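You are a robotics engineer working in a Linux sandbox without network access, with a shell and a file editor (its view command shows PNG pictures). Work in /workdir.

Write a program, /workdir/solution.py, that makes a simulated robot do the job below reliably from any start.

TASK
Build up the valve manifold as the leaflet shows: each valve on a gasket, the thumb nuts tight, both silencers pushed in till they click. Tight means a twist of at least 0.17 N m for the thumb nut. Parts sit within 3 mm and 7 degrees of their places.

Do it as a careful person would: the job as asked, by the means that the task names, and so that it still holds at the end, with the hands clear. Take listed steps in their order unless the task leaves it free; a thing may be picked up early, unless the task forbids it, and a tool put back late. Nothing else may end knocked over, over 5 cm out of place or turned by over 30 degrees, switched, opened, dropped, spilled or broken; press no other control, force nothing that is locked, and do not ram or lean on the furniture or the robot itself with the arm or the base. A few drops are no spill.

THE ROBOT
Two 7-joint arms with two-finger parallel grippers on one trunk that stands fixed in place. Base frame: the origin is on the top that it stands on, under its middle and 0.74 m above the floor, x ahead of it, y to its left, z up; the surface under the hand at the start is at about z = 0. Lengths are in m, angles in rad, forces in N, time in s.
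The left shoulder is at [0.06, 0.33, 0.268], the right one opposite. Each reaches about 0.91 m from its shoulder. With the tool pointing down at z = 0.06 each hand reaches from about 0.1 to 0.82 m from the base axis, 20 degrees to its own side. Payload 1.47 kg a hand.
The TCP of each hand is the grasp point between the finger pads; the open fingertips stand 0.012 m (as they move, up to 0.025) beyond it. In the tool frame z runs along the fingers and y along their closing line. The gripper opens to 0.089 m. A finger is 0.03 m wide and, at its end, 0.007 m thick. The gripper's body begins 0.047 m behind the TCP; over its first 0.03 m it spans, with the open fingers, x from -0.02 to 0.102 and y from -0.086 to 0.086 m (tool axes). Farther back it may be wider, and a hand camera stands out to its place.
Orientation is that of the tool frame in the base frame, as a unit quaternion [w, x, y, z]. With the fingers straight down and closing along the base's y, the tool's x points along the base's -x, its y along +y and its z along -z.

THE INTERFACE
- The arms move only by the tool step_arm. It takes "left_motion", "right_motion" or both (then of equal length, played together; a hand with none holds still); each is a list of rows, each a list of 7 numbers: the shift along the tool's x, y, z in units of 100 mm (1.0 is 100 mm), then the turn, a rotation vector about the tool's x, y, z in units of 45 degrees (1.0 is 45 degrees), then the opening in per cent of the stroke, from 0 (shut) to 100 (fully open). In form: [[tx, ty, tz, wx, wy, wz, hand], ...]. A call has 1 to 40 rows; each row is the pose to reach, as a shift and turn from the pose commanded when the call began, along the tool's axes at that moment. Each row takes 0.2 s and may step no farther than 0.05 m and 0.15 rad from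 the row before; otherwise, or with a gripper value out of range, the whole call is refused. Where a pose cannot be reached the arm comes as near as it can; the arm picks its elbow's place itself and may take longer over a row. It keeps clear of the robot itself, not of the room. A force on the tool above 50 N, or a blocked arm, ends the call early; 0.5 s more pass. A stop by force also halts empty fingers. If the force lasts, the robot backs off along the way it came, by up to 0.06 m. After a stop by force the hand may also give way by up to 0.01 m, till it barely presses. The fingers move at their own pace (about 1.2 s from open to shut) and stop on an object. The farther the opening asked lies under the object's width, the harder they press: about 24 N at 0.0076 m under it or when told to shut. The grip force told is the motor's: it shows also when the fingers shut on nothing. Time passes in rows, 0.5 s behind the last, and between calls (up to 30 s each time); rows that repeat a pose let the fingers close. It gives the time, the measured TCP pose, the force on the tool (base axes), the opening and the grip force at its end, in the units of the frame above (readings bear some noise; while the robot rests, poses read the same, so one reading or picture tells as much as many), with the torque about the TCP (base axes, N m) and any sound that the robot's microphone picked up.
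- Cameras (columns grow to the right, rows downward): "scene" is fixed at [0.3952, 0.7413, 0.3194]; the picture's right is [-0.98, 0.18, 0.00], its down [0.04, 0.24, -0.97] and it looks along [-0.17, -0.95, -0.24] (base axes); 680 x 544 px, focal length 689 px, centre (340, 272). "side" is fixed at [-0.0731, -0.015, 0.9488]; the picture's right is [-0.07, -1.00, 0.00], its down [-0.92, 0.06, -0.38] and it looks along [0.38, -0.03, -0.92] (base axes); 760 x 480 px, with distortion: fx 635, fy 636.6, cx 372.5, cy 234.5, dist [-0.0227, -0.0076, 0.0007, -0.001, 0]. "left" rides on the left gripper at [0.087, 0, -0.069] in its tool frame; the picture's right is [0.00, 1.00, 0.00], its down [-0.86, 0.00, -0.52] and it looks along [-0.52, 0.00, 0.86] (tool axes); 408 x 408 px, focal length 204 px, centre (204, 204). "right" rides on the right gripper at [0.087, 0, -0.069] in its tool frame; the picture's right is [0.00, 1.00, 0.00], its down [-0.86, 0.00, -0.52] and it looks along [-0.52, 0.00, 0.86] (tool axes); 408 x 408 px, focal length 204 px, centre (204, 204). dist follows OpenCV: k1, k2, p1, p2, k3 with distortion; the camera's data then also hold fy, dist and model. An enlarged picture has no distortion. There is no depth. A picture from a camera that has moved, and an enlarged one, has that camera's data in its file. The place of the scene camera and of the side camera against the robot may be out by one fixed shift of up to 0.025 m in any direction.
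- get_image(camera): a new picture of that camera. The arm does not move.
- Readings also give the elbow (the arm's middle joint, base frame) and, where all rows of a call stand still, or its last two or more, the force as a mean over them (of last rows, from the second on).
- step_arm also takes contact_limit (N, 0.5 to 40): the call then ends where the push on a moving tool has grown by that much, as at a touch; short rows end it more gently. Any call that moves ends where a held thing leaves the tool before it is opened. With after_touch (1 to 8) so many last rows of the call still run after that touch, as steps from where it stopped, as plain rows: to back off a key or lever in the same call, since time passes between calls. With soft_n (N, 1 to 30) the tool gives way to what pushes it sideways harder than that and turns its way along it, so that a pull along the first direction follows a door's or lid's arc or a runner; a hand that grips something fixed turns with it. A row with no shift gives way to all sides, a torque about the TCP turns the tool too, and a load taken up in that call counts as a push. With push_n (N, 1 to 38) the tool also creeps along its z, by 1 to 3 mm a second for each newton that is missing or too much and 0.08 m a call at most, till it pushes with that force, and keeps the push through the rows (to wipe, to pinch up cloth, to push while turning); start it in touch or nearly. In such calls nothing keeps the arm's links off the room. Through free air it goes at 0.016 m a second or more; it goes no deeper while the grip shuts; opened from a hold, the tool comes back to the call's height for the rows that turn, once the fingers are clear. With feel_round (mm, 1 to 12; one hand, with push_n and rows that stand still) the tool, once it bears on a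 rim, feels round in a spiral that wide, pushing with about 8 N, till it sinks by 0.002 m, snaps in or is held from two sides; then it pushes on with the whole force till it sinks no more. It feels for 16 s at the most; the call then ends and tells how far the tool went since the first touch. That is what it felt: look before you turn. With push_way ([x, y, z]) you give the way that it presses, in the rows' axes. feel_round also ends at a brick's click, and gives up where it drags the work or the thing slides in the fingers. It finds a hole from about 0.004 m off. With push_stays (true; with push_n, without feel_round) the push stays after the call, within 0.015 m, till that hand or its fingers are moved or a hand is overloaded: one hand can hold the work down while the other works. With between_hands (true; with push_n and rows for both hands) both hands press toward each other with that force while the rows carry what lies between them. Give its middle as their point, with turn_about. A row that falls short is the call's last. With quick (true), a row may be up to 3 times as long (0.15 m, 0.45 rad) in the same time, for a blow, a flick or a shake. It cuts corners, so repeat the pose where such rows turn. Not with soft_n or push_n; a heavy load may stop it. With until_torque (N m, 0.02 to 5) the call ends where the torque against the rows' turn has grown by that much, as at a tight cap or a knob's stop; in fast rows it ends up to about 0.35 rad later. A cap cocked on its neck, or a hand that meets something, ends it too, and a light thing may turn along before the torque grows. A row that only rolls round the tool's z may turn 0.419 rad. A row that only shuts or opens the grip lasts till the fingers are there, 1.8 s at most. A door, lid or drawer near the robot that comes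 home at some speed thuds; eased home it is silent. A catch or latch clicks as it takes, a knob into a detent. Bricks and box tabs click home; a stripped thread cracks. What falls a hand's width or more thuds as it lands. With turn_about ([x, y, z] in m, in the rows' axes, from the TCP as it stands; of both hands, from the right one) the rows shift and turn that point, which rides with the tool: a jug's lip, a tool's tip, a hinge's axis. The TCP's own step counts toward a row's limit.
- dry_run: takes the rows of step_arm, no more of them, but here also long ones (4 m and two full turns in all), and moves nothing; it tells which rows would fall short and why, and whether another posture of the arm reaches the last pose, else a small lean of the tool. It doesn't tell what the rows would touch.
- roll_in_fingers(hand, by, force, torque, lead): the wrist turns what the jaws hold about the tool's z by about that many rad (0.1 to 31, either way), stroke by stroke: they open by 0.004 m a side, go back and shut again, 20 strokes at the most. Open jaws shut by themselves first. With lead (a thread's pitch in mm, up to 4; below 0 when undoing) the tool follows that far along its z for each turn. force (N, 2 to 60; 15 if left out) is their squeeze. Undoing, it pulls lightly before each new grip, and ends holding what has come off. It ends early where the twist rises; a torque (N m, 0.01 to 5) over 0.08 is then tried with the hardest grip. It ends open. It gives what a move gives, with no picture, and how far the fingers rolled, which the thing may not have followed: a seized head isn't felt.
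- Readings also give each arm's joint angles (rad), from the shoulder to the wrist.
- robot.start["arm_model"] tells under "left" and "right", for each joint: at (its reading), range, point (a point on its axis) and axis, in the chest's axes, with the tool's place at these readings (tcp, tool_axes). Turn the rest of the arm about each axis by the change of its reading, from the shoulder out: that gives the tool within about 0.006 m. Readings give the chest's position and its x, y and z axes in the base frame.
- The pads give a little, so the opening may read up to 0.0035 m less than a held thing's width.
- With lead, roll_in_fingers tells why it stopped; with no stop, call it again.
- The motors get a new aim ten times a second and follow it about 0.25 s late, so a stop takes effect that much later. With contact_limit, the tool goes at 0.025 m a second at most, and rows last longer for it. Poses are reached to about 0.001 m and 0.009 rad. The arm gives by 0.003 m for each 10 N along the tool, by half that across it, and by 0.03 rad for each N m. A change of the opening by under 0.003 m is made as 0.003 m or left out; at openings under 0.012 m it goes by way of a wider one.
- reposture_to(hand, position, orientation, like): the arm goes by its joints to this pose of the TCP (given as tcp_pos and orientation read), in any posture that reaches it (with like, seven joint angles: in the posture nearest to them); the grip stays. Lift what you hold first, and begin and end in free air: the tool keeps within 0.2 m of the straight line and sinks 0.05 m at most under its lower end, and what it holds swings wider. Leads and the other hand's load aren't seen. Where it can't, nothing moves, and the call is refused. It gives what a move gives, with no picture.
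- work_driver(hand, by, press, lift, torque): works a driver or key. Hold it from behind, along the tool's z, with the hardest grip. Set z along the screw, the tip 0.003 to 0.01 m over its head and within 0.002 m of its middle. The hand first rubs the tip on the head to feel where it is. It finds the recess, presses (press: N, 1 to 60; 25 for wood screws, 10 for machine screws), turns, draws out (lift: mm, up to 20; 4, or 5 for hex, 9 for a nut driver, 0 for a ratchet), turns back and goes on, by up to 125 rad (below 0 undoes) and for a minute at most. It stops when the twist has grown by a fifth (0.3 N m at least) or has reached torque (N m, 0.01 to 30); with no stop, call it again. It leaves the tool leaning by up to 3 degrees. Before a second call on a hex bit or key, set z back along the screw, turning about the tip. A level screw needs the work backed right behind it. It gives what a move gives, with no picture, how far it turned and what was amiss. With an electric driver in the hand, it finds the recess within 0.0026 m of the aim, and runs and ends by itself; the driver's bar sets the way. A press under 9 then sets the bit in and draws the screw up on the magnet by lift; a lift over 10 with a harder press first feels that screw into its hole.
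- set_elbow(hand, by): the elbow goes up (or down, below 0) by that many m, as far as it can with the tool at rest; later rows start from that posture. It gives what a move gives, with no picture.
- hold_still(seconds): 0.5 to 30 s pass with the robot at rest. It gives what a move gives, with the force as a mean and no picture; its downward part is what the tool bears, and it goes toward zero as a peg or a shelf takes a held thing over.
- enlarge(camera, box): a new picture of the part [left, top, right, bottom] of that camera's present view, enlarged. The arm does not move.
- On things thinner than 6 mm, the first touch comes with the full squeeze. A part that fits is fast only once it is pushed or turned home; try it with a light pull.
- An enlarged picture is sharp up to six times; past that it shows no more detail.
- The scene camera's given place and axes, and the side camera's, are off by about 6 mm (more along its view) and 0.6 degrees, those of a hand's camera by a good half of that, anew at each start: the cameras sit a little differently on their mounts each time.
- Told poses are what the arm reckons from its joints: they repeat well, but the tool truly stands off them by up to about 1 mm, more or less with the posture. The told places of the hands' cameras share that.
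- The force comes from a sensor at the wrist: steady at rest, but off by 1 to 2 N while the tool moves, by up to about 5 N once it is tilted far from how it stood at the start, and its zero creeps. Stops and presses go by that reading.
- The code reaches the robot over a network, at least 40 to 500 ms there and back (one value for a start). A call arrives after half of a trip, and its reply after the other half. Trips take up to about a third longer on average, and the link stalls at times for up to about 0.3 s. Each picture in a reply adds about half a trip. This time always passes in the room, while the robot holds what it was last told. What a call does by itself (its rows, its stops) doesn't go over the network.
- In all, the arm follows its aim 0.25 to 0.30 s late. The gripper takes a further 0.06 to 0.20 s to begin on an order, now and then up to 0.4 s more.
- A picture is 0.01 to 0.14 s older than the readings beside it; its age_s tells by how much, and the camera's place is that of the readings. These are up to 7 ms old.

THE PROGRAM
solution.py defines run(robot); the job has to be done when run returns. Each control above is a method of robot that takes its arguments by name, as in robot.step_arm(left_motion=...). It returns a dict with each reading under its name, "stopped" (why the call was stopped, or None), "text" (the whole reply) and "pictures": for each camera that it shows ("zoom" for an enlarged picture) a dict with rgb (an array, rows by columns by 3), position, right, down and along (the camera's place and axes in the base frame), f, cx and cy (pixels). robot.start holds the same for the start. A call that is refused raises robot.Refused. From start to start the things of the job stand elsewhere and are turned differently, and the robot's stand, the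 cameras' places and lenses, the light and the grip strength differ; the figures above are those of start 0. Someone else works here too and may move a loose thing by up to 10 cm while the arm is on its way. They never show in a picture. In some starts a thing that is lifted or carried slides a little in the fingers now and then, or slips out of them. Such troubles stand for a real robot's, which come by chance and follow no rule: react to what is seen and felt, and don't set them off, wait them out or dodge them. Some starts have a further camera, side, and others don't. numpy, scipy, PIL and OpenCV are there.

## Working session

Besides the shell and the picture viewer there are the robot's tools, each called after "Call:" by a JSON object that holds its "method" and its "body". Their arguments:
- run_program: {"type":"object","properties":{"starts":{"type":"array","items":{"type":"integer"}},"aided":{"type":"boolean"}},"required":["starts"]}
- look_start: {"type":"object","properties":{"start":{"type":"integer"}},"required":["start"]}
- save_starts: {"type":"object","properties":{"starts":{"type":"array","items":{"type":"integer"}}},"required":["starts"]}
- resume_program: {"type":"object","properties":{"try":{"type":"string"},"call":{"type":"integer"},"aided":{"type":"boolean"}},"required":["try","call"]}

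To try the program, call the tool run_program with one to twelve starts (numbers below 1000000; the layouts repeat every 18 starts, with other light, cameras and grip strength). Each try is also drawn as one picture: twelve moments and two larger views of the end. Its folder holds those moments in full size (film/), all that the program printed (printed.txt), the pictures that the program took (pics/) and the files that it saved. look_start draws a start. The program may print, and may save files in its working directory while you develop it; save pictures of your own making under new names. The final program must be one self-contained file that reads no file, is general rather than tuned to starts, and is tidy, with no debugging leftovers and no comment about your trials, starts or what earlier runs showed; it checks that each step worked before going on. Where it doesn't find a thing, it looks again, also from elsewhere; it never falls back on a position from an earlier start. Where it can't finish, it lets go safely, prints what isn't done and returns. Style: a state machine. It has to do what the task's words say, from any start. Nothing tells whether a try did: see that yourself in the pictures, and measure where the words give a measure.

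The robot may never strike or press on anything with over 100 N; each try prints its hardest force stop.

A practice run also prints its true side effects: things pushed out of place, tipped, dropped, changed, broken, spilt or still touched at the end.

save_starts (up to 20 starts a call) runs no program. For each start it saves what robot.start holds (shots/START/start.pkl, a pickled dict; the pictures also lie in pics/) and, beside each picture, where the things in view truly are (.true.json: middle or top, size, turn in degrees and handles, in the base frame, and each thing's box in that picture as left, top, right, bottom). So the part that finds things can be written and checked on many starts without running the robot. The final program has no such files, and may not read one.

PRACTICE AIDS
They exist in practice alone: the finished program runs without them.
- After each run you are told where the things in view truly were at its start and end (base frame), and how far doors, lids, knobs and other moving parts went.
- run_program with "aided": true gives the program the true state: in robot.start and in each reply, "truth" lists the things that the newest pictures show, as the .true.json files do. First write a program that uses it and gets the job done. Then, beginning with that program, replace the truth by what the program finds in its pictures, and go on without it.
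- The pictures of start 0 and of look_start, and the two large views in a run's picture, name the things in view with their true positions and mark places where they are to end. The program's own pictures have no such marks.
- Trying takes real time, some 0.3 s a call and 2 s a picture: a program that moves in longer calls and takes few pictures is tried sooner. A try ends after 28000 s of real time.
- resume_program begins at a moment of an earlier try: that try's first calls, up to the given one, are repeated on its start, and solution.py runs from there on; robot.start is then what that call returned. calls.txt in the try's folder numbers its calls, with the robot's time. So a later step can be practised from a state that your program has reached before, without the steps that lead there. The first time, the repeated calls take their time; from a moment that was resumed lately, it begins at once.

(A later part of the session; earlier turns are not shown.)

```bash
cd /workdir && cat src/c_parts.py
```

```text
# ------------------------------------------------------------------ the parts
# Their frames: origin in the middle of the underside (of gasket and valve: under the stud hole),
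# z up as built in, x away from the pin hole. Their shapes are given in mm.

GASKET_THICK, VALVE_HEIGHT, NUT_WIDTH, STEM_LENGTH = 3 * MM, 28 * MM, 24 * MM, 14.5 * MM
TRAY_HALF, TRAY_FLOOR, TRAY_RIM = np.array([74.5, 92]) * MM, 5 * MM, 12 * MM
HUES = {"red": 10, "yellow": 46, "green": 130, "blue": 220}
CHROMA = {"red": np.array([1, -0.7, -0.3]), "blue": np.array([-0.8, -0.2, 1]),
          "green": np.array([-0.7, 1, -0.3]), "yellow": np.array([0.6, 0.4, -1])}
MANIFOLD_BODY, FITTINGS = ((-36, -122, -27), (36, 122, 0)), [((-50, y - 13, -27), (-36, y + 13, -8)) for y in STATIONS]
GASKET_BODY, VALVE_BODY, SOLENOID = ((-32, -13, 0), (32, 13, 3)), ((-32, -13, 0), (32, 13, 28)), ((32, -12, 2), (54, 12, 26))
NUT_PROFILE = ((0, 6, 7), (6.4, 15.6, 11.7))  # low, high, radius
SILENCER_PROFILE = ((1, 14.5, 3.9), (14.5, 22.5, 7.6), (22.5, 49, 7.5))
X, Y, Z = np.eye(3)


def block(low, high, eye, coloured=True, spacing=2.5):
    """The edges of a block that the eye sees; beyond the outline of a coloured one there is less colour."""
    limits, found = np.array([low, high], float), [np.zeros((0, 10))]
    for a, b in ((0, 1), (1, 2), (2, 0)):
        for i, j in itertools.product((0, 1), repeat=2):
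            ways = np.array([(X, Y, Z)[a] * (2 * i - 1), (X, Y, Z)[b] * (2 * j - 1)])
            start, end = limits.copy()
            start[a], start[b] = end[a], end[b] = limits[i, a], limits[j, b]
            facing = ways @ unit(eye / MM - (start + end) / 2)
            if facing.max() > 0.15 and facing.min() < 0.02:
                found.append(line(start, end, ways[facing.argmin()] * coloured, spacing))
            elif facing.min() > 0.15 and coloured:
                found.append(line(start, end))
    return np.vstack(found)


def faces_seen(eye, top):
    """The height of the top or of the underside, if the eye sees it well enough."""
    return [z for z, way in ((top, 1), (0, -1)) if way * unit(eye / MM - z * Z)[2] > 0.2]


def flanks(low, high, radius, eye):
    """The two lines that bound a cylinder as the eye sees it."""
    angles = np.arctan2(eye[1], eye[0]) + np.array([-1, 1]) * np.arccos(min(radius * MM / (np.hypot(*eye[:2]) + 1e-9), 0.85))
    return np.vstack([line((x, y, low), (x, y, high), spacing=1.5) for x, y in radius * np.c_[np.cos(angles), np.sin(angles)]])


def gasket_edges(eye):
    holes = [(0, 0, 3.45), (-22, 0, 2.95)] + [(x, y, 2.25) for x, y in STATION_PORTS]
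    return np.vstack([block(*GASKET_BODY, eye)] + [ring(x, y, z, r, "in", 12) for x, y, r in holes for z in faces_seen(eye, 3)])


def valve_edges(eye):
    found = [block(*VALVE_BODY, eye), block(*SOLENOID, eye, False, 6)]
    for z in faces_seen(eye, 28):
        found += [ring(0, 0, z, 3.65, "in", 20), ring(-22, 0, z, 3.15, "in", 20)] + [frame(14.1, 30.4, 10.2, z, -1)] * (z > 0)
    found = np.vstack(found)
    for box in (VALVE_BODY, SOLENOID):
        found = found[~behind(found[:, :3], eye, *np.multiply(box, MM), -0.3 * MM)]
    return found


def nut_edges(eye):
    found = [ring(0, 0, z, 3.3, None, 28) for z in faces_seen(eye, 16)]
    for low, high, radius in NUT_PROFILE:
        found += [ring(0, 0, z, radius, None, int(2.8 * radius)) for z in (low, high)] + [flanks(low, high, radius, eye)]
    found = np.vstack(found)
    rays = found[:, None, :3] / MM + unit(eye - found[:, None, :3]) * np.arange(1, 25, 1.5)[:, None]
    radii, heights = np.hypot(rays[..., 0], rays[..., 1]), rays[..., 2]
    hidden = [(radii < radius - 0.3) & (low < heights) & (heights < high) for low, high, radius in NUT_PROFILE]
    return found[~np.any(hidden, (0, 2))]


def silencer_edges(eye):
    """The outline of the turned body as the eye sees it, and the line between its black and white."""
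    x, y, height = eye / MM
    toward, distance = np.arctan2(y, x), max(np.hypot(x, y), 9)
    near, far = (toward - 1.3, toward + 1.3), (toward + np.pi - 1.3, toward + np.pi + 1.3)
    found = [ring(0, 0, 22.5, 7.5, None, 14, near), ring(0, 0, 51, 6, None, 12, far if height > 51 else near)]
    if height < 14.5 + 0.5 * distance:
        found.append(ring(0, 0, 0, 3, None, 8, near if height > 0 else far))
    for low, high, radius in SILENCER_PROFILE:
        under_collar = np.clip(7 * (height - high) / distance, 0, 11) if high < 15 else 0
        found.append(flanks(low, high - under_collar, radius, eye))
    return np.vstack(found)


def manifold_edges(eye):
    """Those of its top that the valves leave free."""
    outline = frame(-36.1, 35.7, 121.7, 0, 0)[::2]
    return np.vstack([outline[(np.abs(outline[:, 1]) > 75 * MM) | (outline[:, 0] < 0)]] + [ring(0, y, 0, 4.6, "in", 30) for y in EXHAUSTS]
                     + [ring(x, y, 0, 3.5, None, 8) for x in (-28, 28) for y in (-114, 114)])


def grid(xs, ys, zs):
    return np.array(list(itertools.product(xs, ys, zs)), float) * MM


def skin(low, high, spacing=4.5):
    """Points all over the faces of a block."""
    points = grid(*(np.unique(np.linspace(a, b, int((b - a) / spacing) + 2)) for a, b in zip(low, high)))
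    return points[np.any(np.isclose(points / MM, low) | np.isclose(points / MM, high), 1)]


def slab(x0, x1, y0, y1, z, spacing=4.5):
    return skin((x0, y0, z), (x1, y1, z), spacing)


def circles(radius, *heights):
    return np.vstack([ring(0, 0, z, radius, count=int(2 * radius))[:, :3] for z in heights])


@dataclass
class Grip:
    """Where the pads may close on a part (mm): along which of its axes, over what width and how far past the point."""
    point: tuple
    axis: np.ndarray
    width: float
    depths: tuple
    cost: float = 0.0


@dataclass(eq=False)
class Kind:
    name: str
    edges: Callable
    colour: str        # or None, for bare metal and for black and white
    bulk: np.ndarray   # points all over it
    middle: np.ndarray
    rests: list        # how it may lie on a flat top: (its axis that points up, regrips that it is then from being built in)
    grips: list
    lowest_finger: float  # the level that the fingers may reach down to when it is built in

    @property
    def is_round(self):
        return self.colour is None

    @property
    def channel(self):
        """The mix of colours in which its edges show best."""
        return CHROMA.get(self.colour, GREY)

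    @property
    def good_share(self):
        """The share of its edges that shows in a close view if its pose is right."""
        return 0.6 if self.is_round else 0.75

    def rest_height(self, rotation):
        """How high its middle is above what it lies on."""
        return -((self.bulk - self.middle) @ rotation[2]).min()


GASKET = Kind("gasket", gasket_edges, "red", skin(*GASKET_BODY), 1.5 * MM * Z, [(Z, 0), (-Z, 0)],
              [Grip((x, 0, 1.5), Y, 26, (4.5,), abs(x) / 6) for x in (0, -18, 18)] + [Grip((0, 0, 1.5), X, 64, (4.5,), 3)], -7 * MM)
VALVES = {colour: Kind(f"{colour} valve", valve_edges, colour, np.vstack([skin(*VALVE_BODY), skin(*SOLENOID)]), 14 * MM * Z,
                       [(Z, 0), (X, 1), (-X, 1.3), (Y, 2), (-Y, 2), (-Z, 2)],
                       [Grip((x, 0, z), axis, width, depths, abs(x) / 8) for x in (0, -16, 16)
                        for z, axis, width, depths in ((18, Y, 26, (10, 6)), (14, Z, 28, (7,)))]
                       + [Grip((11, 0, 14), X, 86, (7,), 3)], -8 * MM)
          for colour in ("blue", "yellow", "green")}
NUT = Kind("thumb nut", nut_edges, None, np.vstack([circles(7, 0, 16), circles(12, 6, 11, 16)]), 10 * MM * Z,
           [(Z, 0), (X, 1), (-X, 1), (-Z, 2)], [Grip((0, 0, 11.5), Y, 24, (6.5, 3.5)), Grip((0, 0, 14), Y, 24, (6,), 1)], -9 * MM)
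SILENCER = Kind("silencer", silencer_edges, None, np.vstack([circles(4, *range(0, 15, 3)), circles(8, *range(15, 52, 3))]), 30 * MM * Z,
                [(X, 0), (-X, 0)],
                [Grip((0, 0, z), Y, 15.5, (6.5, 3.5), ((z - 35) / 12) ** 2) for z in range(14, 51, 4)] + [Grip((0, 0, 25.5), Z, 51, (6, 3.5), 3)],
                13 * MM)
KINDS = [GASKET, *VALVES.values(), NUT, SILENCER]
MANIFOLD = Kind("manifold", manifold_edges, "metal",
                np.vstack([skin(*MANIFOLD_BODY, 6), *(skin(*box, 6) for box in FITTINGS), frame(-50, 50, 132, -27.5)[:, :3],
                           grid((-3, 3), np.add.outer(STATIONS, (-3, 3)).ravel(), range(6, 43, 6)), grid([-22], STATIONS, (6, 12))]),
                0 * Z, [], [], 0)


@dataclass(eq=False)
class Part:
    kind: Kind
    pose: np.ndarray
    views: list = field(default_factory=list)  # in which it was found
    sureness: float = 1.0

    @property
    def points(self):
        return place(self.pose, self.kind.bulk)

    @property
    def middle(self):
        return place(self.pose, self.kind.middle)

    def covers(self, point, view):
        """Whether the point lies within the part's outline in this view."""
        outline = cv2.convexHull(view.project(self.points).astype(np.float32))
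        return cv2.pointPolygonTest(outline, tuple(view.project(point)), True) > -3


# ------------------------------------------------------------------ finding parts

def ramp(value, zero, one):
    return np.clip((value - zero) / (one - zero), 0, 1).astype(np.float32)


def coloured(view, colour):
    """Which pixels have this colour."""
    hue, saturation, value = cv2.split(cv2.cvtColor(cv2.GaussianBlur(view.rgb, (0, 0), 0.6) / 255, cv2.COLOR_RGB2HSV))
    return (saturation > 0.36) & (value > 0.16) & (np.abs((hue - HUES[colour] + 180) % 360 - 180) < (36 if HUES[colour] > 90 else 18))


def disc(radius):
    return cv2.getStructuringElement(cv2.MORPH_ELLIPSE, (2 * int(radius + 0.5) + 1,) * 2)


class Outlines:
    """For each pixel of a view and each of 16 directions: whether an edge lies near it, of any sort or with its dark side that way."""

    def __init__(self, view, channel, point):
        self.view, self.scale = view, MM * view.f / view.depth(point)
        smooth = cv2.GaussianBlur(np.log(view.rgb + 25), (0, 0), max(0.8, 0.4 * self.scale))
        down, right = np.multiply(np.gradient(smooth, axis=(0, 1)), self.scale)
        across = [right * np.cos(a) + down * np.sin(a) for a in np.arange(16) * np.pi / 8]
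        sizes, signed = [np.linalg.norm(slope, axis=2) / np.sqrt(3) for slope in across[:8]], [-slope @ channel for slope in across]
        strengths = [sizes[k % 8] - 2 * sizes[(k + 4) % 8] for k in range(16)] + [signed[k] - 2 * np.abs(signed[k - 4]) for k in range(16)]
        self.maps = np.array([cv2.GaussianBlur(cv2.dilate(ramp(strength, 0.008, 0.035), disc(self.scale)), (0, 0), 0.6 * self.scale)
                              for strength in strengths])

    def match(self, kind, rotation, middles):
        """The share of the part's edge samples that show if it lies turned like this, for each place of its middle; and their count."""
        view, T = self.view, pose(rotation, middles.mean(0)) @ shift(*-kind.middle)
        samples = kind.edges(place(inv(T), view.eye))
        normals = edge_normals(view, samples, T)[2]
        layers = np.round(np.arctan2(normals[:, 1], normals[:, 0]) * 8 / np.pi).astype(int) % 16 + 16 * samples[:, 9].astype(int)
        offsets, shares = (samples[:, :3] - kind.middle) @ rotation.T, np.full(len(middles), float(len(samples) > 30))
        for stride in (len(samples) // 16, 1) if shares.any() else ():
            alive = shares > 0.45
            pixels = np.clip(view.project(middles[alive, None] + offsets[::stride]), 0, len(view.rgb) - 1).astype(int)
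            shares[alive] = self.maps[layers[::stride], pixels[..., 1], pixels[..., 0]].mean(1)
        return shares, len(samples)


def upward(axis):
    """The least turn that brings this axis of a part upright."""
    return turn(x=np.pi) if axis[2] < -0.999 else nudge(np.r_[0, 0, 0, unit(np.cross(axis, Z)) * np.arccos(axis[2])])


def attitudes(kind, strewn):
    """The rotations to try: how the part is laid out or, if strewn, any way that it may have fallen."""
    if kind.is_round:
        leans = np.arange(0, 181, 22.5) if strewn else (0, 90, 180) if kind is NUT else (0, 90)
        poses = [turn(z=yaw) @ turn(y=angle * DEG) for angle in leans
                 for yaw in np.linspace(0, 2 * np.pi, int(np.sin(angle * DEG) * (19 if kind is NUT else 35)) + 1, False)]
    else:
        rolls = (range(-60, 61, 30) if strewn else [0]) if kind is GASKET else range(0, 360, 30 if strewn else 180)
        poses = [turn(z=yaw * DEG) @ turn(y=pitch * DEG) @ turn(x=roll * DEG) for yaw in range(0, 360, 10) for roll in rolls
                 for pitch in ((0, -25, 25) if strewn and roll % 90 == 0 else [0])]
        if strewn and kind is not GASKET:
            poses += [turn(z=yaw * DEG) @ upward(end) for yaw in range(0, 360, 15) for end in (X, -X)]
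    return [T[:3, :3] for T in poses]


def best_fit(views, kind, guesses, slack, enough=1.0):
    """Fits the part from one guess after another, until a large enough share of its edges is found."""
    fits = []
    for guess in guesses:
        fits.append(fit_edges(views, kind.edges, kind.channel, guess, np.multiply(slack, (1, 1, 1, 1, 1, not kind.is_round))))
        if fits[-1].share >= enough:
            break
    return max(fits, key=lambda fit: fit.merit)


def measure(views, kind, guesses, rise, tilt):
    """Fits a loose part, whose height may be out by rise (mm) and whose lean by tilt (degrees)."""
    fits = [best_fit(views, kind, [T], (np.abs(T[:3, :3].T) @ [[4, tilt], [4, tilt], [rise, 10]]).T.ravel()) for T in guesses]
    return max(fits, key=lambda fit: fit.merit)


def hunches(view, kind, floor, strewn):
    """Where parts of this kind may lie, as (share of edges near their places, part); floor gives the height of what they lie on."""
    outlines = Outlines(view, kind.channel, view.on_level(np.full(2, len(view.rgb) / 2), 0.02))

    def around(image, radius):
        patch = disc(radius * outlines.scale)
        return cv2.filter2D(image.astype(np.float32), -1, patch / patch.sum())[::2, ::2]

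    if kind.is_round:
        likely = (around(coloured(view, "yellow"), 6) < 0.45) & (around(outlines.maps[:16].max(0), 14) > 0.25)
    else:
        likely = around(coloured(view, kind.colour), 10) > 0.45
    pixels = 2 * np.argwhere(likely)[:, ::-1] + 0.5
    pixels = pixels[view.sees(view.on_level(pixels, 0.02))]
    tiles = pixels // 68 @ (1, 100)
    for here in (pixels[tiles == tile] for tile in np.unique(tiles)):
        resting = cache(lambda rise: view.on_level(here, floor(view, here, rise)[:, None] + rise))
        for rotation in attitudes(kind, strewn):
            middles = resting(round(kind.rest_height(rotation), 3))
            shares = outlines.match(kind, rotation, middles)[0]
            while shares.max() > 0.6:
                best = shares.argmax()
                yield shares[best], Part(kind, pose(rotation, middles[best]) @ shift(*-kind.middle), [view])
                shares[np.linalg.norm(middles - middles[best], axis=1) < 15 * MM] = 0


def survey(view, kinds, floor, strewn=False):
    """The parts that seem to be in the view, the surest first."""
    found = []
    for kind in kinds:
        guesses = sorted(hunches(view, kind, floor, strewn), key=lambda hunch: -hunch[0])
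        for _ in range(6):
            if guesses:
                score, part = guesses[0]
                gaps = np.linalg.norm([other.middle - part.middle for _, other in guesses], axis=1)
                rivals = [other.pose for (_, other), gap in zip(guesses, gaps) if gap < 8 * MM][:3]
                fit = measure([view], kind, rivals, 3 if kind.is_round else 15, 10 if strewn else 1)
                part.pose, part.sureness = fit.pose, (score + fit.share) / 2
                found.append(part)
                guesses = [guess for guess, gap in zip(guesses, gaps) if gap > 15 * MM]
    parts = []
    for part in sorted(found, key=lambda part: -part.sureness):
        if part.sureness > 0.6 and not any(other.covers(part.middle, view) for other in parts):
            parts.append(part)
    return parts


def locate(part, strewn=False):
    """Seeks the part about the ray of the view that found it, and fits it to all its views."""
    kind, far, aside = part.kind, part.views[0], 9 if strewn else 2
    ray = far.on_level(far.project(part.middle), part.middle[2] + np.arange(-30, 36, 2)[:, None] * MM)
    places = (ray[:, None] + slab(-aside, aside, -aside, aside, 0, 2.1)).reshape(-1, 3)
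    all_outlines, guesses = [Outlines(view, kind.channel, part.middle) for view in part.views], []
    for rotation in attitudes(kind, strewn):
        middles = places[places[:, 2] > kind.rest_height(rotation) - 3 * MM]
        merits = np.zeros(len(middles))
        for outlines in all_outlines:
            if len(middles):
                shares, count = outlines.match(kind, rotation, middles)
                middles, merits = middles[shares > 0.45], (merits + count * (shares - 0.5))[shares > 0.45]
        if len(middles):
            guesses.append((merits.max(), pose(rotation, middles[merits.argmax()]) @ shift(*-kind.middle)))
    guesses.sort(key=lambda guess: -guess[0])
    poses = [T for _, T in guesses[:20 if strewn else 4]]
    return measure(part.views, kind, poses + [part.pose] * (strewn or not poses), 4, 12 if strewn else 1)


def relocate_manifold(view, was):
    """Fits the manifold where it was, unless it fits clearly better elsewhere within a hand's width."""
    outlines, places, guesses = Outlines(view, GREY, was[:3, 3]), place(was, slab(-110, 110, -110, 110, 0, 2.1)), []
    for yaw in range(-30, 31):
        rotation = (was @ turn(z=yaw * DEG))[:3, :3]
        shares = outlines.match(MANIFOLD, rotation, places)[0]
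        guesses.append((shares.max(), pose(rotation, places[shares.argmax()])))
    guesses.sort(key=lambda guess: -guess[0])
    here, there = (best_fit([view], MANIFOLD, poses, (3, 3, 0, 0, 0, 2)) for poses in ([was], [T for _, T in guesses[:3]]))
    return there if there.share > here.share + 0.1 else here


def blobs(mask):
    """The outlines of the mask's patches, largest first."""
    outlines = cv2.findContours(mask.astype(np.uint8), cv2.RETR_EXTERNAL, cv2.CHAIN_APPROX_NONE)[0]
    return sorted((outline[:, 0] for outline in outlines), key=cv2.contourArea, reverse=True)


def find_tray(view):
    """The pose of the yellow tray, if all of it is in the view."""
    for outline in blobs(coloured(view, "yellow"))[:1]:
        rim = view.on_level(outline + 0.5, TRAY_RIM)[:, :2]
        corners = cv2.boxPoints(cv2.minAreaRect(rim.astype(np.float32)))
        short, long = sorted(corners[1:3] - corners[:2], key=np.linalg.norm)
        if np.allclose([np.linalg.norm(short), np.linalg.norm(long)], 2 * TRAY_HALF, atol=8 * MM):
            return flat(*corners.mean(0), 0, np.arctan(short[1] / short[0]))
    return None


def valve_order(view, manifold):
    """The valves' colours from left to right, from the largest drawing that has all three in a row, or None."""
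    found = []
    for colour in VALVES:
        drawn = [(colour, view.on_level(outline.mean(0), 0.03), cv2.contourArea(outline)) for outline in blobs(coloured(view, colour))]
        found.append([blob for blob in drawn if blob[1][0] > manifold[0, 3] + 0.12 and blob[2] > 20][:5])
    for triple in sorted(itertools.product(*found), key=lambda triple: -min(blob[2] for blob in triple)):
        colours, (left, middle, right), _ = zip(*sorted(triple, key=lambda blob: -blob[1][1]))
        span = left - right
        if 0.02 < span[1] < 0.09 and abs(span[0]) < 0.6 * span[1] and np.linalg.norm((left + right) / 2 - middle) < 0.2 * span[1]:
            return colours
    return None
```

```bash
cd /workdir && sed -n 1,270p src/e_job.py
```

```text
# ------------------------------------------------------------------ the job

CALIBRATION_VIEWS = [(0, 25, (0.01, 0, 0.11)), (85, 0, (0, 0, 0.1)), (170, 0, (-0.01, 0, 0.1)), (60, -25, (0, 0, 0.1)),
                     (0, -30, (0, 0, 0.09)), (0, 0, (0, 0.05, 0.09)), (0, 0, (0, -0.05, 0.09))]  # yaw, tilt, place over the manifold
LOOKOUTS = [(0.01, 0.26), (0, 0.08), (-0.08, 0.2), (0.03, 0.38), (0, -0.08), (-0.12, 0), (0.08, 0.2), (0, -0.24)]  # y toward the hand's side
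LET_GO_HEIGHTS = {NUT: 6.5 * MM, SILENCER: 2 * MM}  # how far above their seats these stand before they are made fast
TIGHT = 0.175  # N m
MOST_TRIES = 14


class State(Enum):
    GET_READY = auto()
    CALIBRATE = auto()
    READ_LEAFLET = auto()
    NEXT_STEP = auto()
    FIND = auto()
    PICK = auto()
    SHOVE = auto()
    SET_ASIDE = auto()
    CARRY = auto()
    LOWER = auto()
    PRESS_HOME = auto()
    SCREW_DOWN = auto()
    TIGHTEN = auto()
    CHECK = auto()
    RECOVER = auto()
    FINISH = auto()
    DONE = auto()


@dataclass(eq=False)
class Step:
    title: str
    hand: Hand
    kind: Kind
    seat: np.ndarray  # the part's pose on the manifold
    fast: bool = False
    tries: int = 0
    misses: int = 0  # grasps that failed in a row
    last_seen: Part = None  # as it was when the fingers last met it
    tried: list = field(default_factory=list)  # the tool poses of its grasps so far

    @cached_property
    def result(self):
        return Part(self.kind, self.seat)


class Job:
    """The state machine: each state is the method of its name and gives the next state."""

    def __init__(self, robot):
        readings = {key: value for key, value in robot.start.items() if key != "pictures"}
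        self.room = Room()
        self.hands = self.left, self.right = [Hand(robot, name, readings, self.room) for name in ("left", "right")]
        self.hand, self.steps = self.right, None
        self.part = self.grasp = self.seat = None
        self.setbacks = 0

    @property
    def step(self):
        return self.steps[0]

    def run(self, state=State.GET_READY):
        while state is not State.DONE:
            try:
                state = getattr(self, state.name.lower())()
            except Trouble as trouble:
                print(f"{state.name}: {trouble}")
                self.setbacks += 1
                state = State.RECOVER if self.setbacks < MOST_TRIES else State.FINISH

    # -------------------------------------------------------------- shared moves

    def take_turn(self, hand):
        if hand is not self.hand:
            self.hand.park()
            self.hand = hand

    def view_of(self, point, distance, radius, tilt=25 * DEG):
        """A picture of the point from above, or None if the arm can't get there."""
        hand = self.hand
        hand.opening = STROKE
        for yaw in (60, 20, 100):
            if hand.travel(looking_at(np.array(point), distance, hand.side * yaw * DEG, tilt)):
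                return hand.look(point, radius)
        return None

    def close_view(self, part):
        centre = (part.points.min(0) + part.points.max(0)) / 2
        return self.hand.look(centre, np.linalg.norm(part.points - centre, axis=1).max() + 12 * MM)

    def load_in_room(self):
        return Part(self.hand.load.kind, self.hand.tcp @ self.hand.load.pose)

    def follow_load(self):
        """Looks how the part sits in the fingers now."""
        hand, part, axis = self.hand, self.load_in_room(), self.grasp.grip.axis
        if abs(hand.width - self.grasp.width) > 4 * MM:
            raise Trouble(f"the {part.kind.name} is no longer in the fingers")
        pivot = shift(*place(hand.load.pose, np.multiply(self.grasp.grip.point, MM)))
        slid = [raised(hand.tcp @ shift(x * MM) @ pivot @ turn(y=angle * DEG) @ inv(pivot) @ hand.load.pose, -z * MM)
                for angle in (0, -9, 9) for x in (0, -3, 3) for z in (0, 3, 6, -3)]
        fit = best_fit([self.close_view(part)], part.kind, slid, np.r_[1.5 - axis, 0.7 + 2.3 * axis], enough=part.kind.good_share)
        if fit.share < 0.42:
            raise Trouble(f"the {part.kind.name} doesn't sit in the fingers as it should")
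        hand.load = Part(part.kind, inv(hand.tcp) @ fit.pose)

    def let_go(self):
        hand = self.hand
        hand.grip(min(hand.width + 9 * MM, STROKE))
        if hand.load:
            self.step.last_seen, hand.load = self.load_in_room(), None
        hand.go(raised(hand.aim, 40 * MM), step=0.02, settle=0)

    def put_down(self, options):
        tool, = self.hand.reach(options, 15 * MM)
        self.hand.feel(raised(tool, -4 * MM), 5)
        self.let_go()
        self.room.note_part(self.step.last_seen)

    # -------------------------------------------------------------- getting ready

    def get_ready(self):
        for hand in self.hands:
            hand.opening = STROKE
            hand.park()
        return State.CALIBRATE

    def calibrate(self):
        for hand in (self.right, self.left):
            if hand.manifold is None:
                self.take_turn(hand)
                self.calibrate_camera(self.find_manifold())
        self.room.furnish(self.left.manifold)
        return State.READ_LEAFLET

    def find_manifold(self):
        known = [tuple(hand.manifold[:2, 3]) for hand in self.hands if hand.manifold is not None]
        for x, y in known + list(itertools.product((0.28, 0.37, 0.22), (-0.04, 0.05, -0.13, 0.14, -0.22))):
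            view = self.view_of((x, y, MANIFOLD_TOP), 0.25 - 0.01 * (self.setbacks % 3), 0.125)
            sighting = view and sight_ports(view)
            if sighting:
                return sighting[0]
        raise Trouble("the manifold is nowhere to be seen")

    def calibrate_camera(self, rough):
        hand, sightings = self.hand, []
        for yaw, tilt, over in CALIBRATION_VIEWS:
            if hand.travel(tool_pose(place(rough, over), hand.side * yaw * DEG, tilt * DEG)):
                view = hand.look(rough[:3, 3], 0.062)
                sighting = sight_ports(view, rough)
                if sighting:
                    sightings.append((view, *sighting[1:]))
        if len(sightings) < 5:
            raise Trouble(f"the {hand.name} camera saw the ports too seldom")
        correction, manifold, scatter = solve_camera(sightings, rough)
        if scatter > 0.5 * MM:
            raise Trouble(f"the {hand.name} camera's views don't agree")
        hand.correction, hand.manifold = correction, manifold

    def read_leaflet(self):
        for aside in (0, -0.08, 0.08):
            view = self.view_of(self.room.leaflet_foot + (0.035, aside, 0.053), 0.25, 0.17, -12 * DEG)
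            colours = view and valve_order(view, self.room.manifold)
            if colours:
                break
        else:
            raise Trouble("the valves' order can't be read from the leaflet")
        stack = [(self.left, [GASKET] * 3, 0), (self.left, [VALVES[colour] for colour in colours], GASKET_THICK),
                 (self.right, [NUT] * 3, GASKET_THICK + VALVE_HEIGHT)]
        layers = [[Step(f"{kind.name} on station {number}", hand, kind, shift(0, y * MM, z))
                   for number, kind, y in zip((1, 2, 3), kinds, STATIONS)] for hand, kinds, z in stack]
        layers.append([Step(f"silencer in the {side} exhaust", self.right, SILENCER, shift(0, y * MM, -STEM_LENGTH))
                       for side, y in zip(("left", "right"), EXHAUSTS)])
        self.steps = [step for layer in layers for step in layer + layer[:-1]]  # a finished layer is checked once more
        return State.NEXT_STEP

    # -------------------------------------------------------------- fetching a part

    def next_step(self):
        if not self.steps:
            return State.FINISH
        self.setbacks = 0
        self.step.hand.out_of_reach.clear()
        self.take_turn(self.step.hand)
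        return State.CHECK if self.step.result in self.room.built else State.FIND

    def find(self):
        """Seeks the step's part: first where it was last seen, then in its tray, then all round."""
        step, room, last_seen = self.step, self.room, self.step.last_seen
        step.tries, step.last_seen = step.tries + 1, None
        if step.tries > MOST_TRIES:
            return State.FINISH
        if last_seen in room.loose and self.study(Part(step.kind, last_seen.pose)):
            return State.PICK
        if last_seen and self.search(last_seen.middle[:2], as_laid_out=False):
            return State.PICK
        if any(self.search(room.manifold[:2, 3] + (x, self.hand.side * y), as_laid_out=True) for x, y in LOOKOUTS):
            return State.PICK
        raise Trouble(f"no {step.kind.name} is to be seen")

    def search(self, centre, as_laid_out):
        """Looks at the place from above and follows up the leads; first, if asked, those that lie as parts are laid out."""
        room, wanted = self.room, self.step.kind
        view = self.view_of(np.r_[centre, 0.01], 0.27 - 0.01 * (self.setbacks % 3), 0.14)
        if view is None:
            return False
        room.note_parts(view, survey(view, [kind for kind in KINDS if kind.is_round == wanted.is_round], room.floor))
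        room.note_trays(view)
        while leads := [part for part in room.loose if as_laid_out and part.kind is wanted and view in part.views]:
            if self.inspect(leads):
                return True
        known = [part for part in room.loose if part.kind.is_round and part.kind is not wanted and part.sureness > 0.9]
        leads = [part for part in survey(view, [wanted], room.floor, strewn=True)
                 if room.may_be_loose(part, 9 * MM) and not any(other.covers(part.middle, view) for other in known)]
        return any(map(self.study, sorted(leads, key=lambda part: np.linalg.norm(part.middle[:2] - centre) - 0.4 * part.sureness)))

    def inspect(self, leads):
        """Measures the handiest of the parts from close by, and studies it if it doesn't fit well. Tells whether it is there."""
        try:
            self.hover(leads, 70 * MM)
        except OutOfReach:
            return self.study(leads[0])
        self.part.views.append(self.close_view(self.part))
        fit = locate(self.part)
        if fit.share < self.part.kind.good_share:
            return self.study(self.part)
        self.part.pose = fit.pose
        return True

    def study(self, part):
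        """Measures the part, however it lies, from two opposite sides. Tells whether it is there."""
        hand, room, yaws = self.hand, self.room, []
        tools, obstacles = [tool_pose(part.middle + 0.095 * Z, yaw * DEG) for yaw in range(0, 360, 15)], room.obstacles([])

        def costs(tool):
            yield from (4 * (np.pi - abs(wrap(tool_yaw(tool) - yaw))) for yaw in yaws)
            yield 15 * room.hidden_share(part, tool)
            yield crowding(tool, hand.opening, obstacles, 0)

        room.loose.append(part)
        try:
            for _ in range(2):
                tool, = hand.reach([(costs(tool), tool) for tool in tools])
                yaws.append(tool_yaw(tool))
                part.views.append(self.close_view(part))
                part.views[-1].screens += room.screens
            fit = locate(part, strewn=True)
        except OutOfReach:
            fit = Fit(part.pose)
        room.loose = [other for other in room.loose if other.kind is not part.kind or other in room.others(part)]
        self.part = Part(part.kind, fit.pose)
        if fit.share < 0.6 or not room.may_be_loose(self.part, 4 * MM):
            return False
        room.note_part(self.part)
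        return True

    def hover(self, parts, above):
        """Chooses one of the parts and a grasp for it, and brings the hand over it."""
        def costs(cost, grasp, obstacles):
            yield cost
            yield onward_cost(grasp, 2 * (self.step.tries - 1)) + 8 * sum(alike(grasp.tool, tool) for tool in self.step.tried)
            yield crowding(grasp.tool, grasp.opening, np.vstack([obstacles, grasp.part.points]), grasp.part.points[:, 2].min())
            if not self.step.kind.is_round and seat_cost(grasp.load, grasp.width) < np.inf:
                (crowded,), tool, _ = next(self.seatings(grasp.load, grasp.width, obstacles))
                yield min(crowded + self.hand.strain(tool), 2 * REGRIP_COST)

        options = []
```

```bash
cd /workdir && sed -n 270,540p src/e_job.py; cat harness.py
```

```text
        options = []
        for part in parts:
            obstacles = self.room.obstacles(self.room.others(part))
            options += [(costs(cost, grasp, obstacles), grasp.tool, part, grasp) for cost, grasp in grasps(part)]
        _, self.part, self.grasp = self.hand.reach(options, above)

    def pick(self):
        if self.step.misses >= 2:
            return State.SHOVE
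        try:
            self.hover([self.part], 65 * MM)
        except OutOfReach:
            return State.SHOVE
        hand, grasp, name = self.hand, self.grasp, self.part.kind.name
        self.step.misses += 1
        self.step.tried.append(grasp.tool)
        self.step.last_seen, self.step.fast = self.part, False
        hand.grip(grasp.opening)
        hand.go(grasp.backed(40 * MM))
        if hand.feel(grasp.tool, 5) and hand.tcp[2, 3] > grasp.tool[2, 3] + grasp.depth - 1 * MM:
            raise Trouble(f"the fingers met something on their way down to the {name}")
        hand.grip(0)
        if not -3.5 * MM < hand.width - grasp.width < 1.5 * MM:
            raise Trouble(f"the fingers didn't close on the {name}")
        x, _, z = place(inv(hand.tcp), grasp.tool[:3, 3])
        hand.load = Part(self.part.kind, shift(x, 0, z) @ grasp.load.pose)
        self.room.loose = self.room.others(self.part)
        if hand.feel(raised(hand.aim, 30 * MM), 12, step=5 * MM):
            raise Trouble(f"the {name} didn't come up in the fingers")
        self.step.misses = 0
        return State.CARRY if seat_cost(hand.load, grasp.width) < np.inf else State.SET_ASIDE

    def shove(self):
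        """Pushes a part that the fingers can't get round with a finger's edge, to where it has more room."""
        hand, part, step = self.hand, self.part, self.step
        obstacles = self.room.obstacles(self.room.others(part))
        step.misses, step.last_seen = 0, part

        def costs(start, way, opening):
            yield shove_cost(part, way, obstacles)
            yield crowding(start, opening, np.vstack([obstacles, part.points]), 0)
            yield max(crowding(shift(*way * share) @ start, opening, obstacles, 0) for share in (0.33, 0.67, 1))
            yield hand.strain(shift(*way) @ start)

        options = [(costs(start, way, opening), start, way, opening) for start, way, opening in shoves(part, self.room.manifold)]
        start, way, opening = hand.reach(options, 65 * MM)
        hand.grip(opening)
        if hand.feel(start, 5) and hand.tcp[2, 3] > start[2, 3] + 3 * MM:
            raise Trouble(f"the fingers met something on their way down beside the {part.kind.name}")
        hand.feel(shift(*way) @ start, 8, step=4 * MM)
        step.last_seen, self.room.loose = Part(part.kind, hand.tcp @ inv(start) @ part.pose), self.room.others(part)
        hand.feel(shift(*-3 * MM * unit(way)) @ hand.aim, 8)
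        hand.go(hand.lifted(hand.aim), step=0.02, settle=0)
        return State.FIND

    def set_aside(self):
        """Puts the part down where, and so that, the hand can get a better grip on it."""
        hand, kind, width = self.hand, self.step.kind, self.grasp.width
        obstacles = self.room.obstacles(self.room.loose)
        taken = np.vstack([obstacles] + [place(self.room.manifold, step.result.points) for step in self.steps if step.kind is GASKET])

        def costs(cost, part, tool, again, floor):
            yield cost
            near = taken[(np.linalg.norm(taken - part.middle, axis=1) < 0.07) & (taken[:, 2] > floor + 1.5 * MM)]
            yield 0 if np.linalg.norm(part.points[::5, None] - near, axis=2).min(initial=1) > 7 * MM else np.inf
            yield crowding(tool, width + 9 * MM, obstacles, floor)
            yield min(crowding(again, width + 14 * MM, obstacles, floor), 2 * REGRIP_COST)
            yield min(2 * hand.strain(again), 2 * REGRIP_COST)

        options = []
        for cost, rest in rests_in_reach(hand.load):
            _, best = min(grasps(Part(kind, rest)), key=lambda pair: pair[0] + onward_cost(pair[1]))
            tool = rest @ inv(hand.load.pose)
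            fall = max(0.0, -lowest(tool, finger_boxes(width)))
            for (place_cost, spot), yaw in itertools.product(self.room.spare_places(kind), np.arange(0, 360, 20) * DEG):
                there = flat(*spot, yaw)
                put = raised(there @ tool, fall)
                options.append((costs(3 * cost + place_cost + fall / (2 * MM), Part(kind, there @ rest), put, there @ best.tool, spot[2]), put))
        self.put_down(options)
        return State.FIND

    # -------------------------------------------------------------- building it in

    def over_seat(self, by):
        """The tool pose that holds the part this far above its seat."""
        return raised(self.seat, by) @ inv(self.hand.load.pose)

    def above_seat(self):
        return self.load_in_room().pose[2, 3] - self.seat[2, 3]

    @property
    def entry(self):
        """How far above its seat the part meets its stud or port."""
        return STEM_LENGTH if self.step.kind is SILENCER else STUD_HEIGHT - self.step.seat[2, 3]

    def seatings(self, load, width, obstacles):
        """The ways to build the part in from this hold, as (costs, the tool's pose, the part's pose)."""
        for yaw in range(0, 360, 10) if load.kind.is_round else [0]:
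            seat = self.hand.manifold @ self.step.seat @ turn(z=yaw * DEG)
            tool = seat @ inv(load.pose)
            yield [crowding(tool, width + 9 * MM, obstacles, seat[2, 3])], tool, seat

    def carry(self):
        hand, width = self.hand, self.grasp.width
        self.follow_load()
        if seat_cost(hand.load, width) == np.inf:
            return State.SET_ASIDE
        try:
            _, self.seat = hand.reach(self.seatings(hand.load, width, self.room.obstacles(self.room.loose)), self.entry + 8 * MM)
        except OutOfReach:
            return State.SET_ASIDE
        return State.LOWER

    def lower(self):
        """Lowers the part onto its stud or into its port; where it catches, the hand feels round for the way in."""
        hand = self.hand
        for spiral in (2.5, 3, 4):
            self.follow_load()
            low_enough = max(LET_GO_HEIGHTS.get(self.step.kind, 0), -finger_level(hand.load, self.grasp.width)) + 2.5 * MM
            hand.go(self.over_seat(self.entry + 5 * MM), step=0.01)
            hand.feel(self.over_seat(-2 * MM), 5)
            for level, wide in ((self.entry - 2.5 * MM, spiral), (low_enough, 1.5)):
                if self.above_seat() > max(level, low_enough):
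                    hand.play([hand.aim] * 2, push_n=8, feel_round=wide, push_way=list(-hand.aim[2, :3]))
                    hand.feel(raised(hand.aim, -2 * MM - self.above_seat()), 5)
            if self.above_seat() < low_enough:
                self.let_go()
                return State.CHECK
            hand.go(raised(hand.aim, self.entry + 8 * MM - self.above_seat()), step=0.01)
        raise Trouble(f"the {self.step.kind.name} doesn't go down to its seat")

    def press_home(self):
        """Pushes on the silencer's top with shut fingers."""
        hand = self.hand
        top = place(hand.manifold @ self.step.seat, (0, 0, 51 * MM))
        hand.opening = 0
        pressed, = hand.reach([([], tool_pose(top + fingertip(0) * Z, hand.side * yaw * DEG)) for yaw in (30, 60, 90)], 25 * MM, 6)
        reply = hand.play(hand.rows_to([raised(pressed, -14 * MM)], 2 * MM, 0.05), contact_limit=26)
        self.step.fast = "snap" in reply["text"] or "click" in reply["text"] or bool(reply["stopped"])
        hand.go(raised(pressed, 30 * MM), settle=0)
        return State.CHECK

    def on_nut(self, yaw, by=0.0):
        return tool_pose(place(self.hand.manifold @ self.step.seat, (0, 0, 7 * MM + fingertip(NUT_WIDTH) + by)), yaw)

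    def roll(self, angle, **options):
        """Rolls the tool about its own axis, clockwise from above."""
        count = int(abs(angle) / 0.41) + 1
        return self.hand.play([self.hand.aim @ turn(z=angle * (i + 1) / count) for i in range(count)], **options)

    def stroke(self, length, torque, press=0.0):
        """Turns the open hand back, grips the nut and turns it. Tells whether the twist rose to torque."""
        hand = self.hand
        hand.grip(NUT_WIDTH + 8 * MM)
        self.roll(-np.clip(2.5 - hand.side * hand.joints[6], 0, length))
        hand.go(self.on_nut(tool_yaw(hand.aim), press))
        hand.grip(0)
        if abs(hand.width - NUT_WIDTH) > 3 * MM:
            raise Trouble("the fingers didn't close on the nut")
        if press:
            hand.play([raised(hand.aim, -press)])
        reply = self.roll(min(length, 2.8 + hand.side * hand.joints[6]), until_torque=torque)
        return "torque" in (reply["stopped"] or "")

    def screw_down(self):
        hand = self.hand
        hand.opening = NUT_WIDTH + 8 * MM
        on_nut, = hand.reach([([], self.on_nut(0))], 25 * MM)
        if hand.feel(on_nut, 5):
            raise Trouble("the fingers met something on their way down to the nut")
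        for stroke in range(13):
            if self.stroke(5.0, 0.08, 1.5 * MM if stroke == 0 else 0):
                return State.TIGHTEN
        raise Trouble("the nut doesn't come to its seat")

    def tighten(self):
        """The nut is tight once it has borne the twist in three strokes."""
        borne = 0
        for _ in range(12):
            borne += self.stroke(3.2, TIGHT)
            if borne == 3:
                self.step.fast = True
                break
        self.let_go()
        return State.CHECK

    def check(self):
        """Looks where the manifold is now, and whether and how the step's part sits on it."""
        hand, step = self.hand, self.step
        self.room.built = [part for part in self.room.built if part is not step.result]
        self.follow_manifold()
        seat = hand.manifold @ step.seat
        guesses = [raised(seat, z * MM) for z in (0, 4, 8, 12)]
        if step.kind in VALVES.values():
            guesses.append(raised(seat, VALVE_HEIGHT) @ turn(x=np.pi))
        fit = best_fit([self.close_view(Part(step.kind, seat))], step.kind, guesses, (0.4, 0.4, 3, 1, 1, 4))
        off = as_vector(inv(seat) @ fit.pose)
        if fit.share < 0.55 or np.linalg.norm(off[:2]) > 2 * MM or np.linalg.norm(off[3:]) > 5 * DEG:
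            return State.FIND
        if off[2] < 2 * MM and (step.fast or not step.kind.is_round):
            self.room.built.append(step.result)
            self.room.loose = self.room.others(Part(step.kind, seat))
            self.steps.pop(0)
            return State.NEXT_STEP
        step.tries += 1
        if step.tries > MOST_TRIES:
            return State.FINISH
        return {NUT: State.SCREW_DOWN, SILENCER: State.PRESS_HOME}.get(step.kind, State.FIND)

    def follow_manifold(self):
        """Looks at the manifold from above and, if it has been moved, takes its new place for both hands."""
        hand = self.hand
        hand.opening = STROKE
        for _ in range(3):
            hand.reach([([abs(yaw - 15) / 20], tool_pose(place(hand.manifold, (0.01, 0, 0.13)), hand.side * yaw * DEG)) for yaw in (15, 0, 40)])
            fit = relocate_manifold(hand.look(hand.manifold[:3, 3], 0.14), hand.manifold)
            if fit.share < 0.4:
                fit = relocate_manifold(hand.look(), hand.manifold)
            moved, ends = inv(hand.manifold) @ fit.pose, grid([0], EXHAUSTS, [0])
            if fit.share < 0.4 or np.linalg.norm(place(moved, ends) - ends, axis=1).max() < 1.4 * MM:
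                return
            for holder in (*self.hands, self.room):
                holder.manifold = holder.manifold @ moved

    # -------------------------------------------------------------- setbacks and the end

    def free_hand(self):
        """Puts back what the hand still holds, and lifts it clear."""
        hand = self.hand
        hand.resync()
        hand.grip(hand.opening)
        if hand.load and hand.width > 5 * MM:
            self.put_down([([], self.grasp.tool)])
        else:
            self.let_go()

    def recover(self):
        self.free_hand()
        if self.setbacks > 1:
            self.hand.park()
        if self.steps is None:
            return State.GET_READY if self.room.manifold is None else State.READ_LEAFLET
        return State.CHECK

    def finish(self):
        for action in (self.free_hand, self.hand.park):
            try:
                action()
            except Trouble as trouble:
                print(f"FINISH: {trouble}")
        if self.steps is None:
            print("Not done: nothing is built.")
        elif self.steps:
            print("Not done:", "; ".join(dict.fromkeys(step.title for step in self.steps if step.result not in self.room.built)))
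        else:
            print("The manifold is built.")
        return State.DONE


def run(robot):
    Job(robot).run()
# development harness: logs, keeps views, saves the job at each state so that a try can be resumed
import sys; sys.path.insert(0,'/workdir')
import dev
from dev import *
import json, traceback, copy
OUT=open('o.txt','a'); LOG=[]; EL=[]
def P(*a): print(*a,file=OUT,flush=True)
dev.P=P
def things(r):
    T=r.get('truth')
    return [] if T is None else T['things'] if isinstance(T,dict) else T
class Wrap:
    def __init__(s,robot,n=0): s.r=robot; s.start=robot.start; s.Refused=robot.Refused; s.n=n; s.t=0; s.truth=[]
    def __getstate__(s): return {}
    def __getattr__(s,name):
        if name.startswith('__'): raise AttributeError(name)
        f=getattr(s.r,name)
        def call(**k):
            try: r=f(**k)
            except s.Refused as e: P('   REFUSED',name,e); raise
            s.n+=1; s.t=r.get('time_s',s.t)
            if r.get('pictures') : s.truth=things(r)
            opts={a:(np.round(b,2).tolist() if isinstance(b,list) else b) for a,b in k.items() if not a.endswith('motion')}
            if name=='dry_run':
                if 'fall short' in r['text']: P('     dry:',r['text'][20:150])
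            elif name=='reposture_to':
                h=k['hand']; dq=np.abs(np.array(r[h+'_joint angles'])-k['like']).max()
                EL.append((s.n,h,r[h+'_tcp_pos'],r[h+'_elbow'],r[h+'_joint angles'],CUR.get('state')))
                if dq>0.4 or r['stopped']: P(f'   #{s.n} REPOSTURE',np.array(k['like']),r[h+'_joint angles'],r[h+'_tcp_pos'],r['stopped'])
            elif name=='step_arm':
                h='left' if 'left_motion' in k else 'right'
                extra=[f'{a}={b}' for a,b in r.items() if not a.startswith(('left_','right_','chest')) and 'joints allow' not in a and 'head pan' not in a and not a.startswith('stopped in') and a not in('time_s','pictures','truth','text','stopped')]
                EL.append((s.n,h,r[h+'_tcp_pos'],r[h+'_elbow'],r[h+'_joint angles'],CUR.get('state')))
                if opts or r['stopped'] or extra:
                    P(f'   #{s.n} {s.t:.0f}s',opts,len(k[h+'_motion']),'|',r['stopped'] and r['stopped'].split(';')[0].replace('stopped in ','').replace('the force on the tool changed by as much as was asked','TOUCH').replace('the torque grew by the amount asked','TORQUE').replace(f' ({h} hand)',''),'|',np.round(np.array(r[h+'_tcp_pos'])*1e3,1),'F',r[h+'_wrist_force'],'T',r[h+'_ft_torque'],'w',r[h+'_grip_width'],r[h+'_grasp_force'],'q7',r[h+'_joint angles'][6],*extra)
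            return r
        return call
CUR={}
def logged(name):
    f=getattr(dev,name)
    def g(*a,**k):
        fit=f(*a,**k); who=sys._getframe(1).f_code.co_name
        if who in('follow_load','check','inspect','study','follow_manifold'):
            kind,guess=(a[1],a[2][0]) if name=='best_fit' else (a[0].kind,a[0].pose) if name=='locate' else (MANIFOLD,a[1])
            moved=vec(inv(guess)@fit.pose)
            if name!='relocate_manifold' or fit.share<0.55 or np.abs(moved).max()>0.8:
                P(f'   fit {who} v{len(LOG)-1} share {fit.share:.2f} moved',moved,'at',vec(fit.pose)[:3],'up',fit.pose[2,:3])
            LOG[-1].setdefault('fits',[]).append((kind.edges.__name__,fit.pose,fit.share,guess,who))
        return fit
    setattr(dev,name,g)
for _n in('best_fit','locate','relocate_manifold'): logged(_n)
_survey=dev.survey
def survey_logged(view,kinds,floor,strewn=False):
    t0=time.time(); parts=_survey(view,kinds,floor,strewn); room=floor.__self__
    P(f'   stock v{len(LOG)-1} strewn={strewn} {time.time()-t0:.1f}s',*[f"{p.kind.name[:3]}{'' if room.may_be_loose(p,0.009) else '-X'}{(p.middle*1e3).round().astype(int).tolist()}{p.sureness:.2f}".replace(' ','') for p in parts],*room.trays)
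    return parts
dev.survey=survey_logged
_study=Job.study
def study_logged(self,part):
    ok=_study(self,part); P('   study ->',ok); return ok
Job.study=study_logged
_look=Hand.look
def look_logged(self,*a):
    v=_look(self,*a); LOG.append(dict(tag=CUR.get('state'),view=pack(v),hand=self.name,n=self.robot.n,truth=self.robot.truth))
    if len(a)==2 and a[1]<0.061:
        near=[(t['name'],t['centre'],t.get('yaw'),t.get('tilt')) for t in self.robot.truth if np.linalg.norm(np.array(t['centre'])-a[0])<0.03 and 'manifold' not in t['name'] and 'tray' not in t['name']]
        if near: P('   truth',*near)
    return v
Hand.look=look_logged
dev.print=lambda *a:(P('PRINT',*a),print(*a))
def slim(job):
    return job
def patch_states(w):
    for st in State:
        name=st.name.lower()
        if not hasattr(Job,name): continue
        def make(f,st):
            def g(self):
                CUR['state']=st.name
                extra=self.steps[0].title if self.steps else ''
                P(f'{st.name} #{w.n} {w.t:.0f}s cpu {time.process_time():.0f} {extra}')
                if st.name in('NEXT_STEP','FIND','SCREW_DOWN','TIGHTEN','CARRY','PICK','CHECK','SET_ASIDE','SHOVE','LOWER','RECOVER','PRESS_HOME'): save(self,st,w.n)
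                out=f(self)
                if st.name=='CALIBRATE':
                    for h in self.hands: P('  ',h.name,vec(h.correction),vec(h.manifold))
                if st.name=='PICK' and self.hand.load:
                    g=self.grasp; P('   grasp',g.frame[:3,3]*1e3,g.grip.point,'depth',round(g.depth*1e3,1),'yaw',round(tool_yaw(g.tool)/DEG),'roll',round(np.arcsin(g.tool[2,1])/DEG),'tilt',round(g.tilt/DEG),'gap',g.gap,'width',self.hand.width,self.hand.reading('grasp_force'),'held',vec(self.hand.load.pose))
                if st.name in('CARRY','SET_ASIDE'): P('   yaw',round(tool_yaw(self.hand.aim)/DEG),'tilt',round(tool_tilt(self.hand.aim)/DEG),self.hand.joints)
                return out
            return g
        setattr(Job,name,make(getattr(Job,name),st))
class Pk(pickle.Pickler):
    def persistent_id(s,o):
        if isinstance(o,Kind): return KINDS.index(o)
        if isinstance(o,View) and s.drop or isinstance(o,Wrap): return -1
class Un(pickle.Unpickler):
    def persistent_load(s,i): return KINDS[i] if i>=0 else None
def save(job,st,n):
    os.makedirs('states',exist_ok=True)
    with open(f'states/{n}.pkl','wb') as f:
        p=Pk(f); p.drop=True; p.dump((job,st.name))
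def main(robot,resume=None,tweak=None):
    t0=time.time()
    if resume:
        job,st=Un(open(f'/workdir/runs/{resume[0]}/states/{resume[1]}.pkl','rb')).load(); st=State[st]
        w=Wrap(robot,resume[1])
        for h in job.hands: h.robot=w
    else:
        w=Wrap(robot); job=Job(w); st=State.GET_READY
    if tweak: st=tweak(job,w) or st
    patch_states(w)
    try: job.run(st)
    except BaseException: P(traceback.format_exc()); raise
    finally:
        P('END',w.t,time.time()-t0); pickle.dump(LOG,open('log.pkl','wb')); pickle.dump(EL,open('elbow.pkl','wb'))
```

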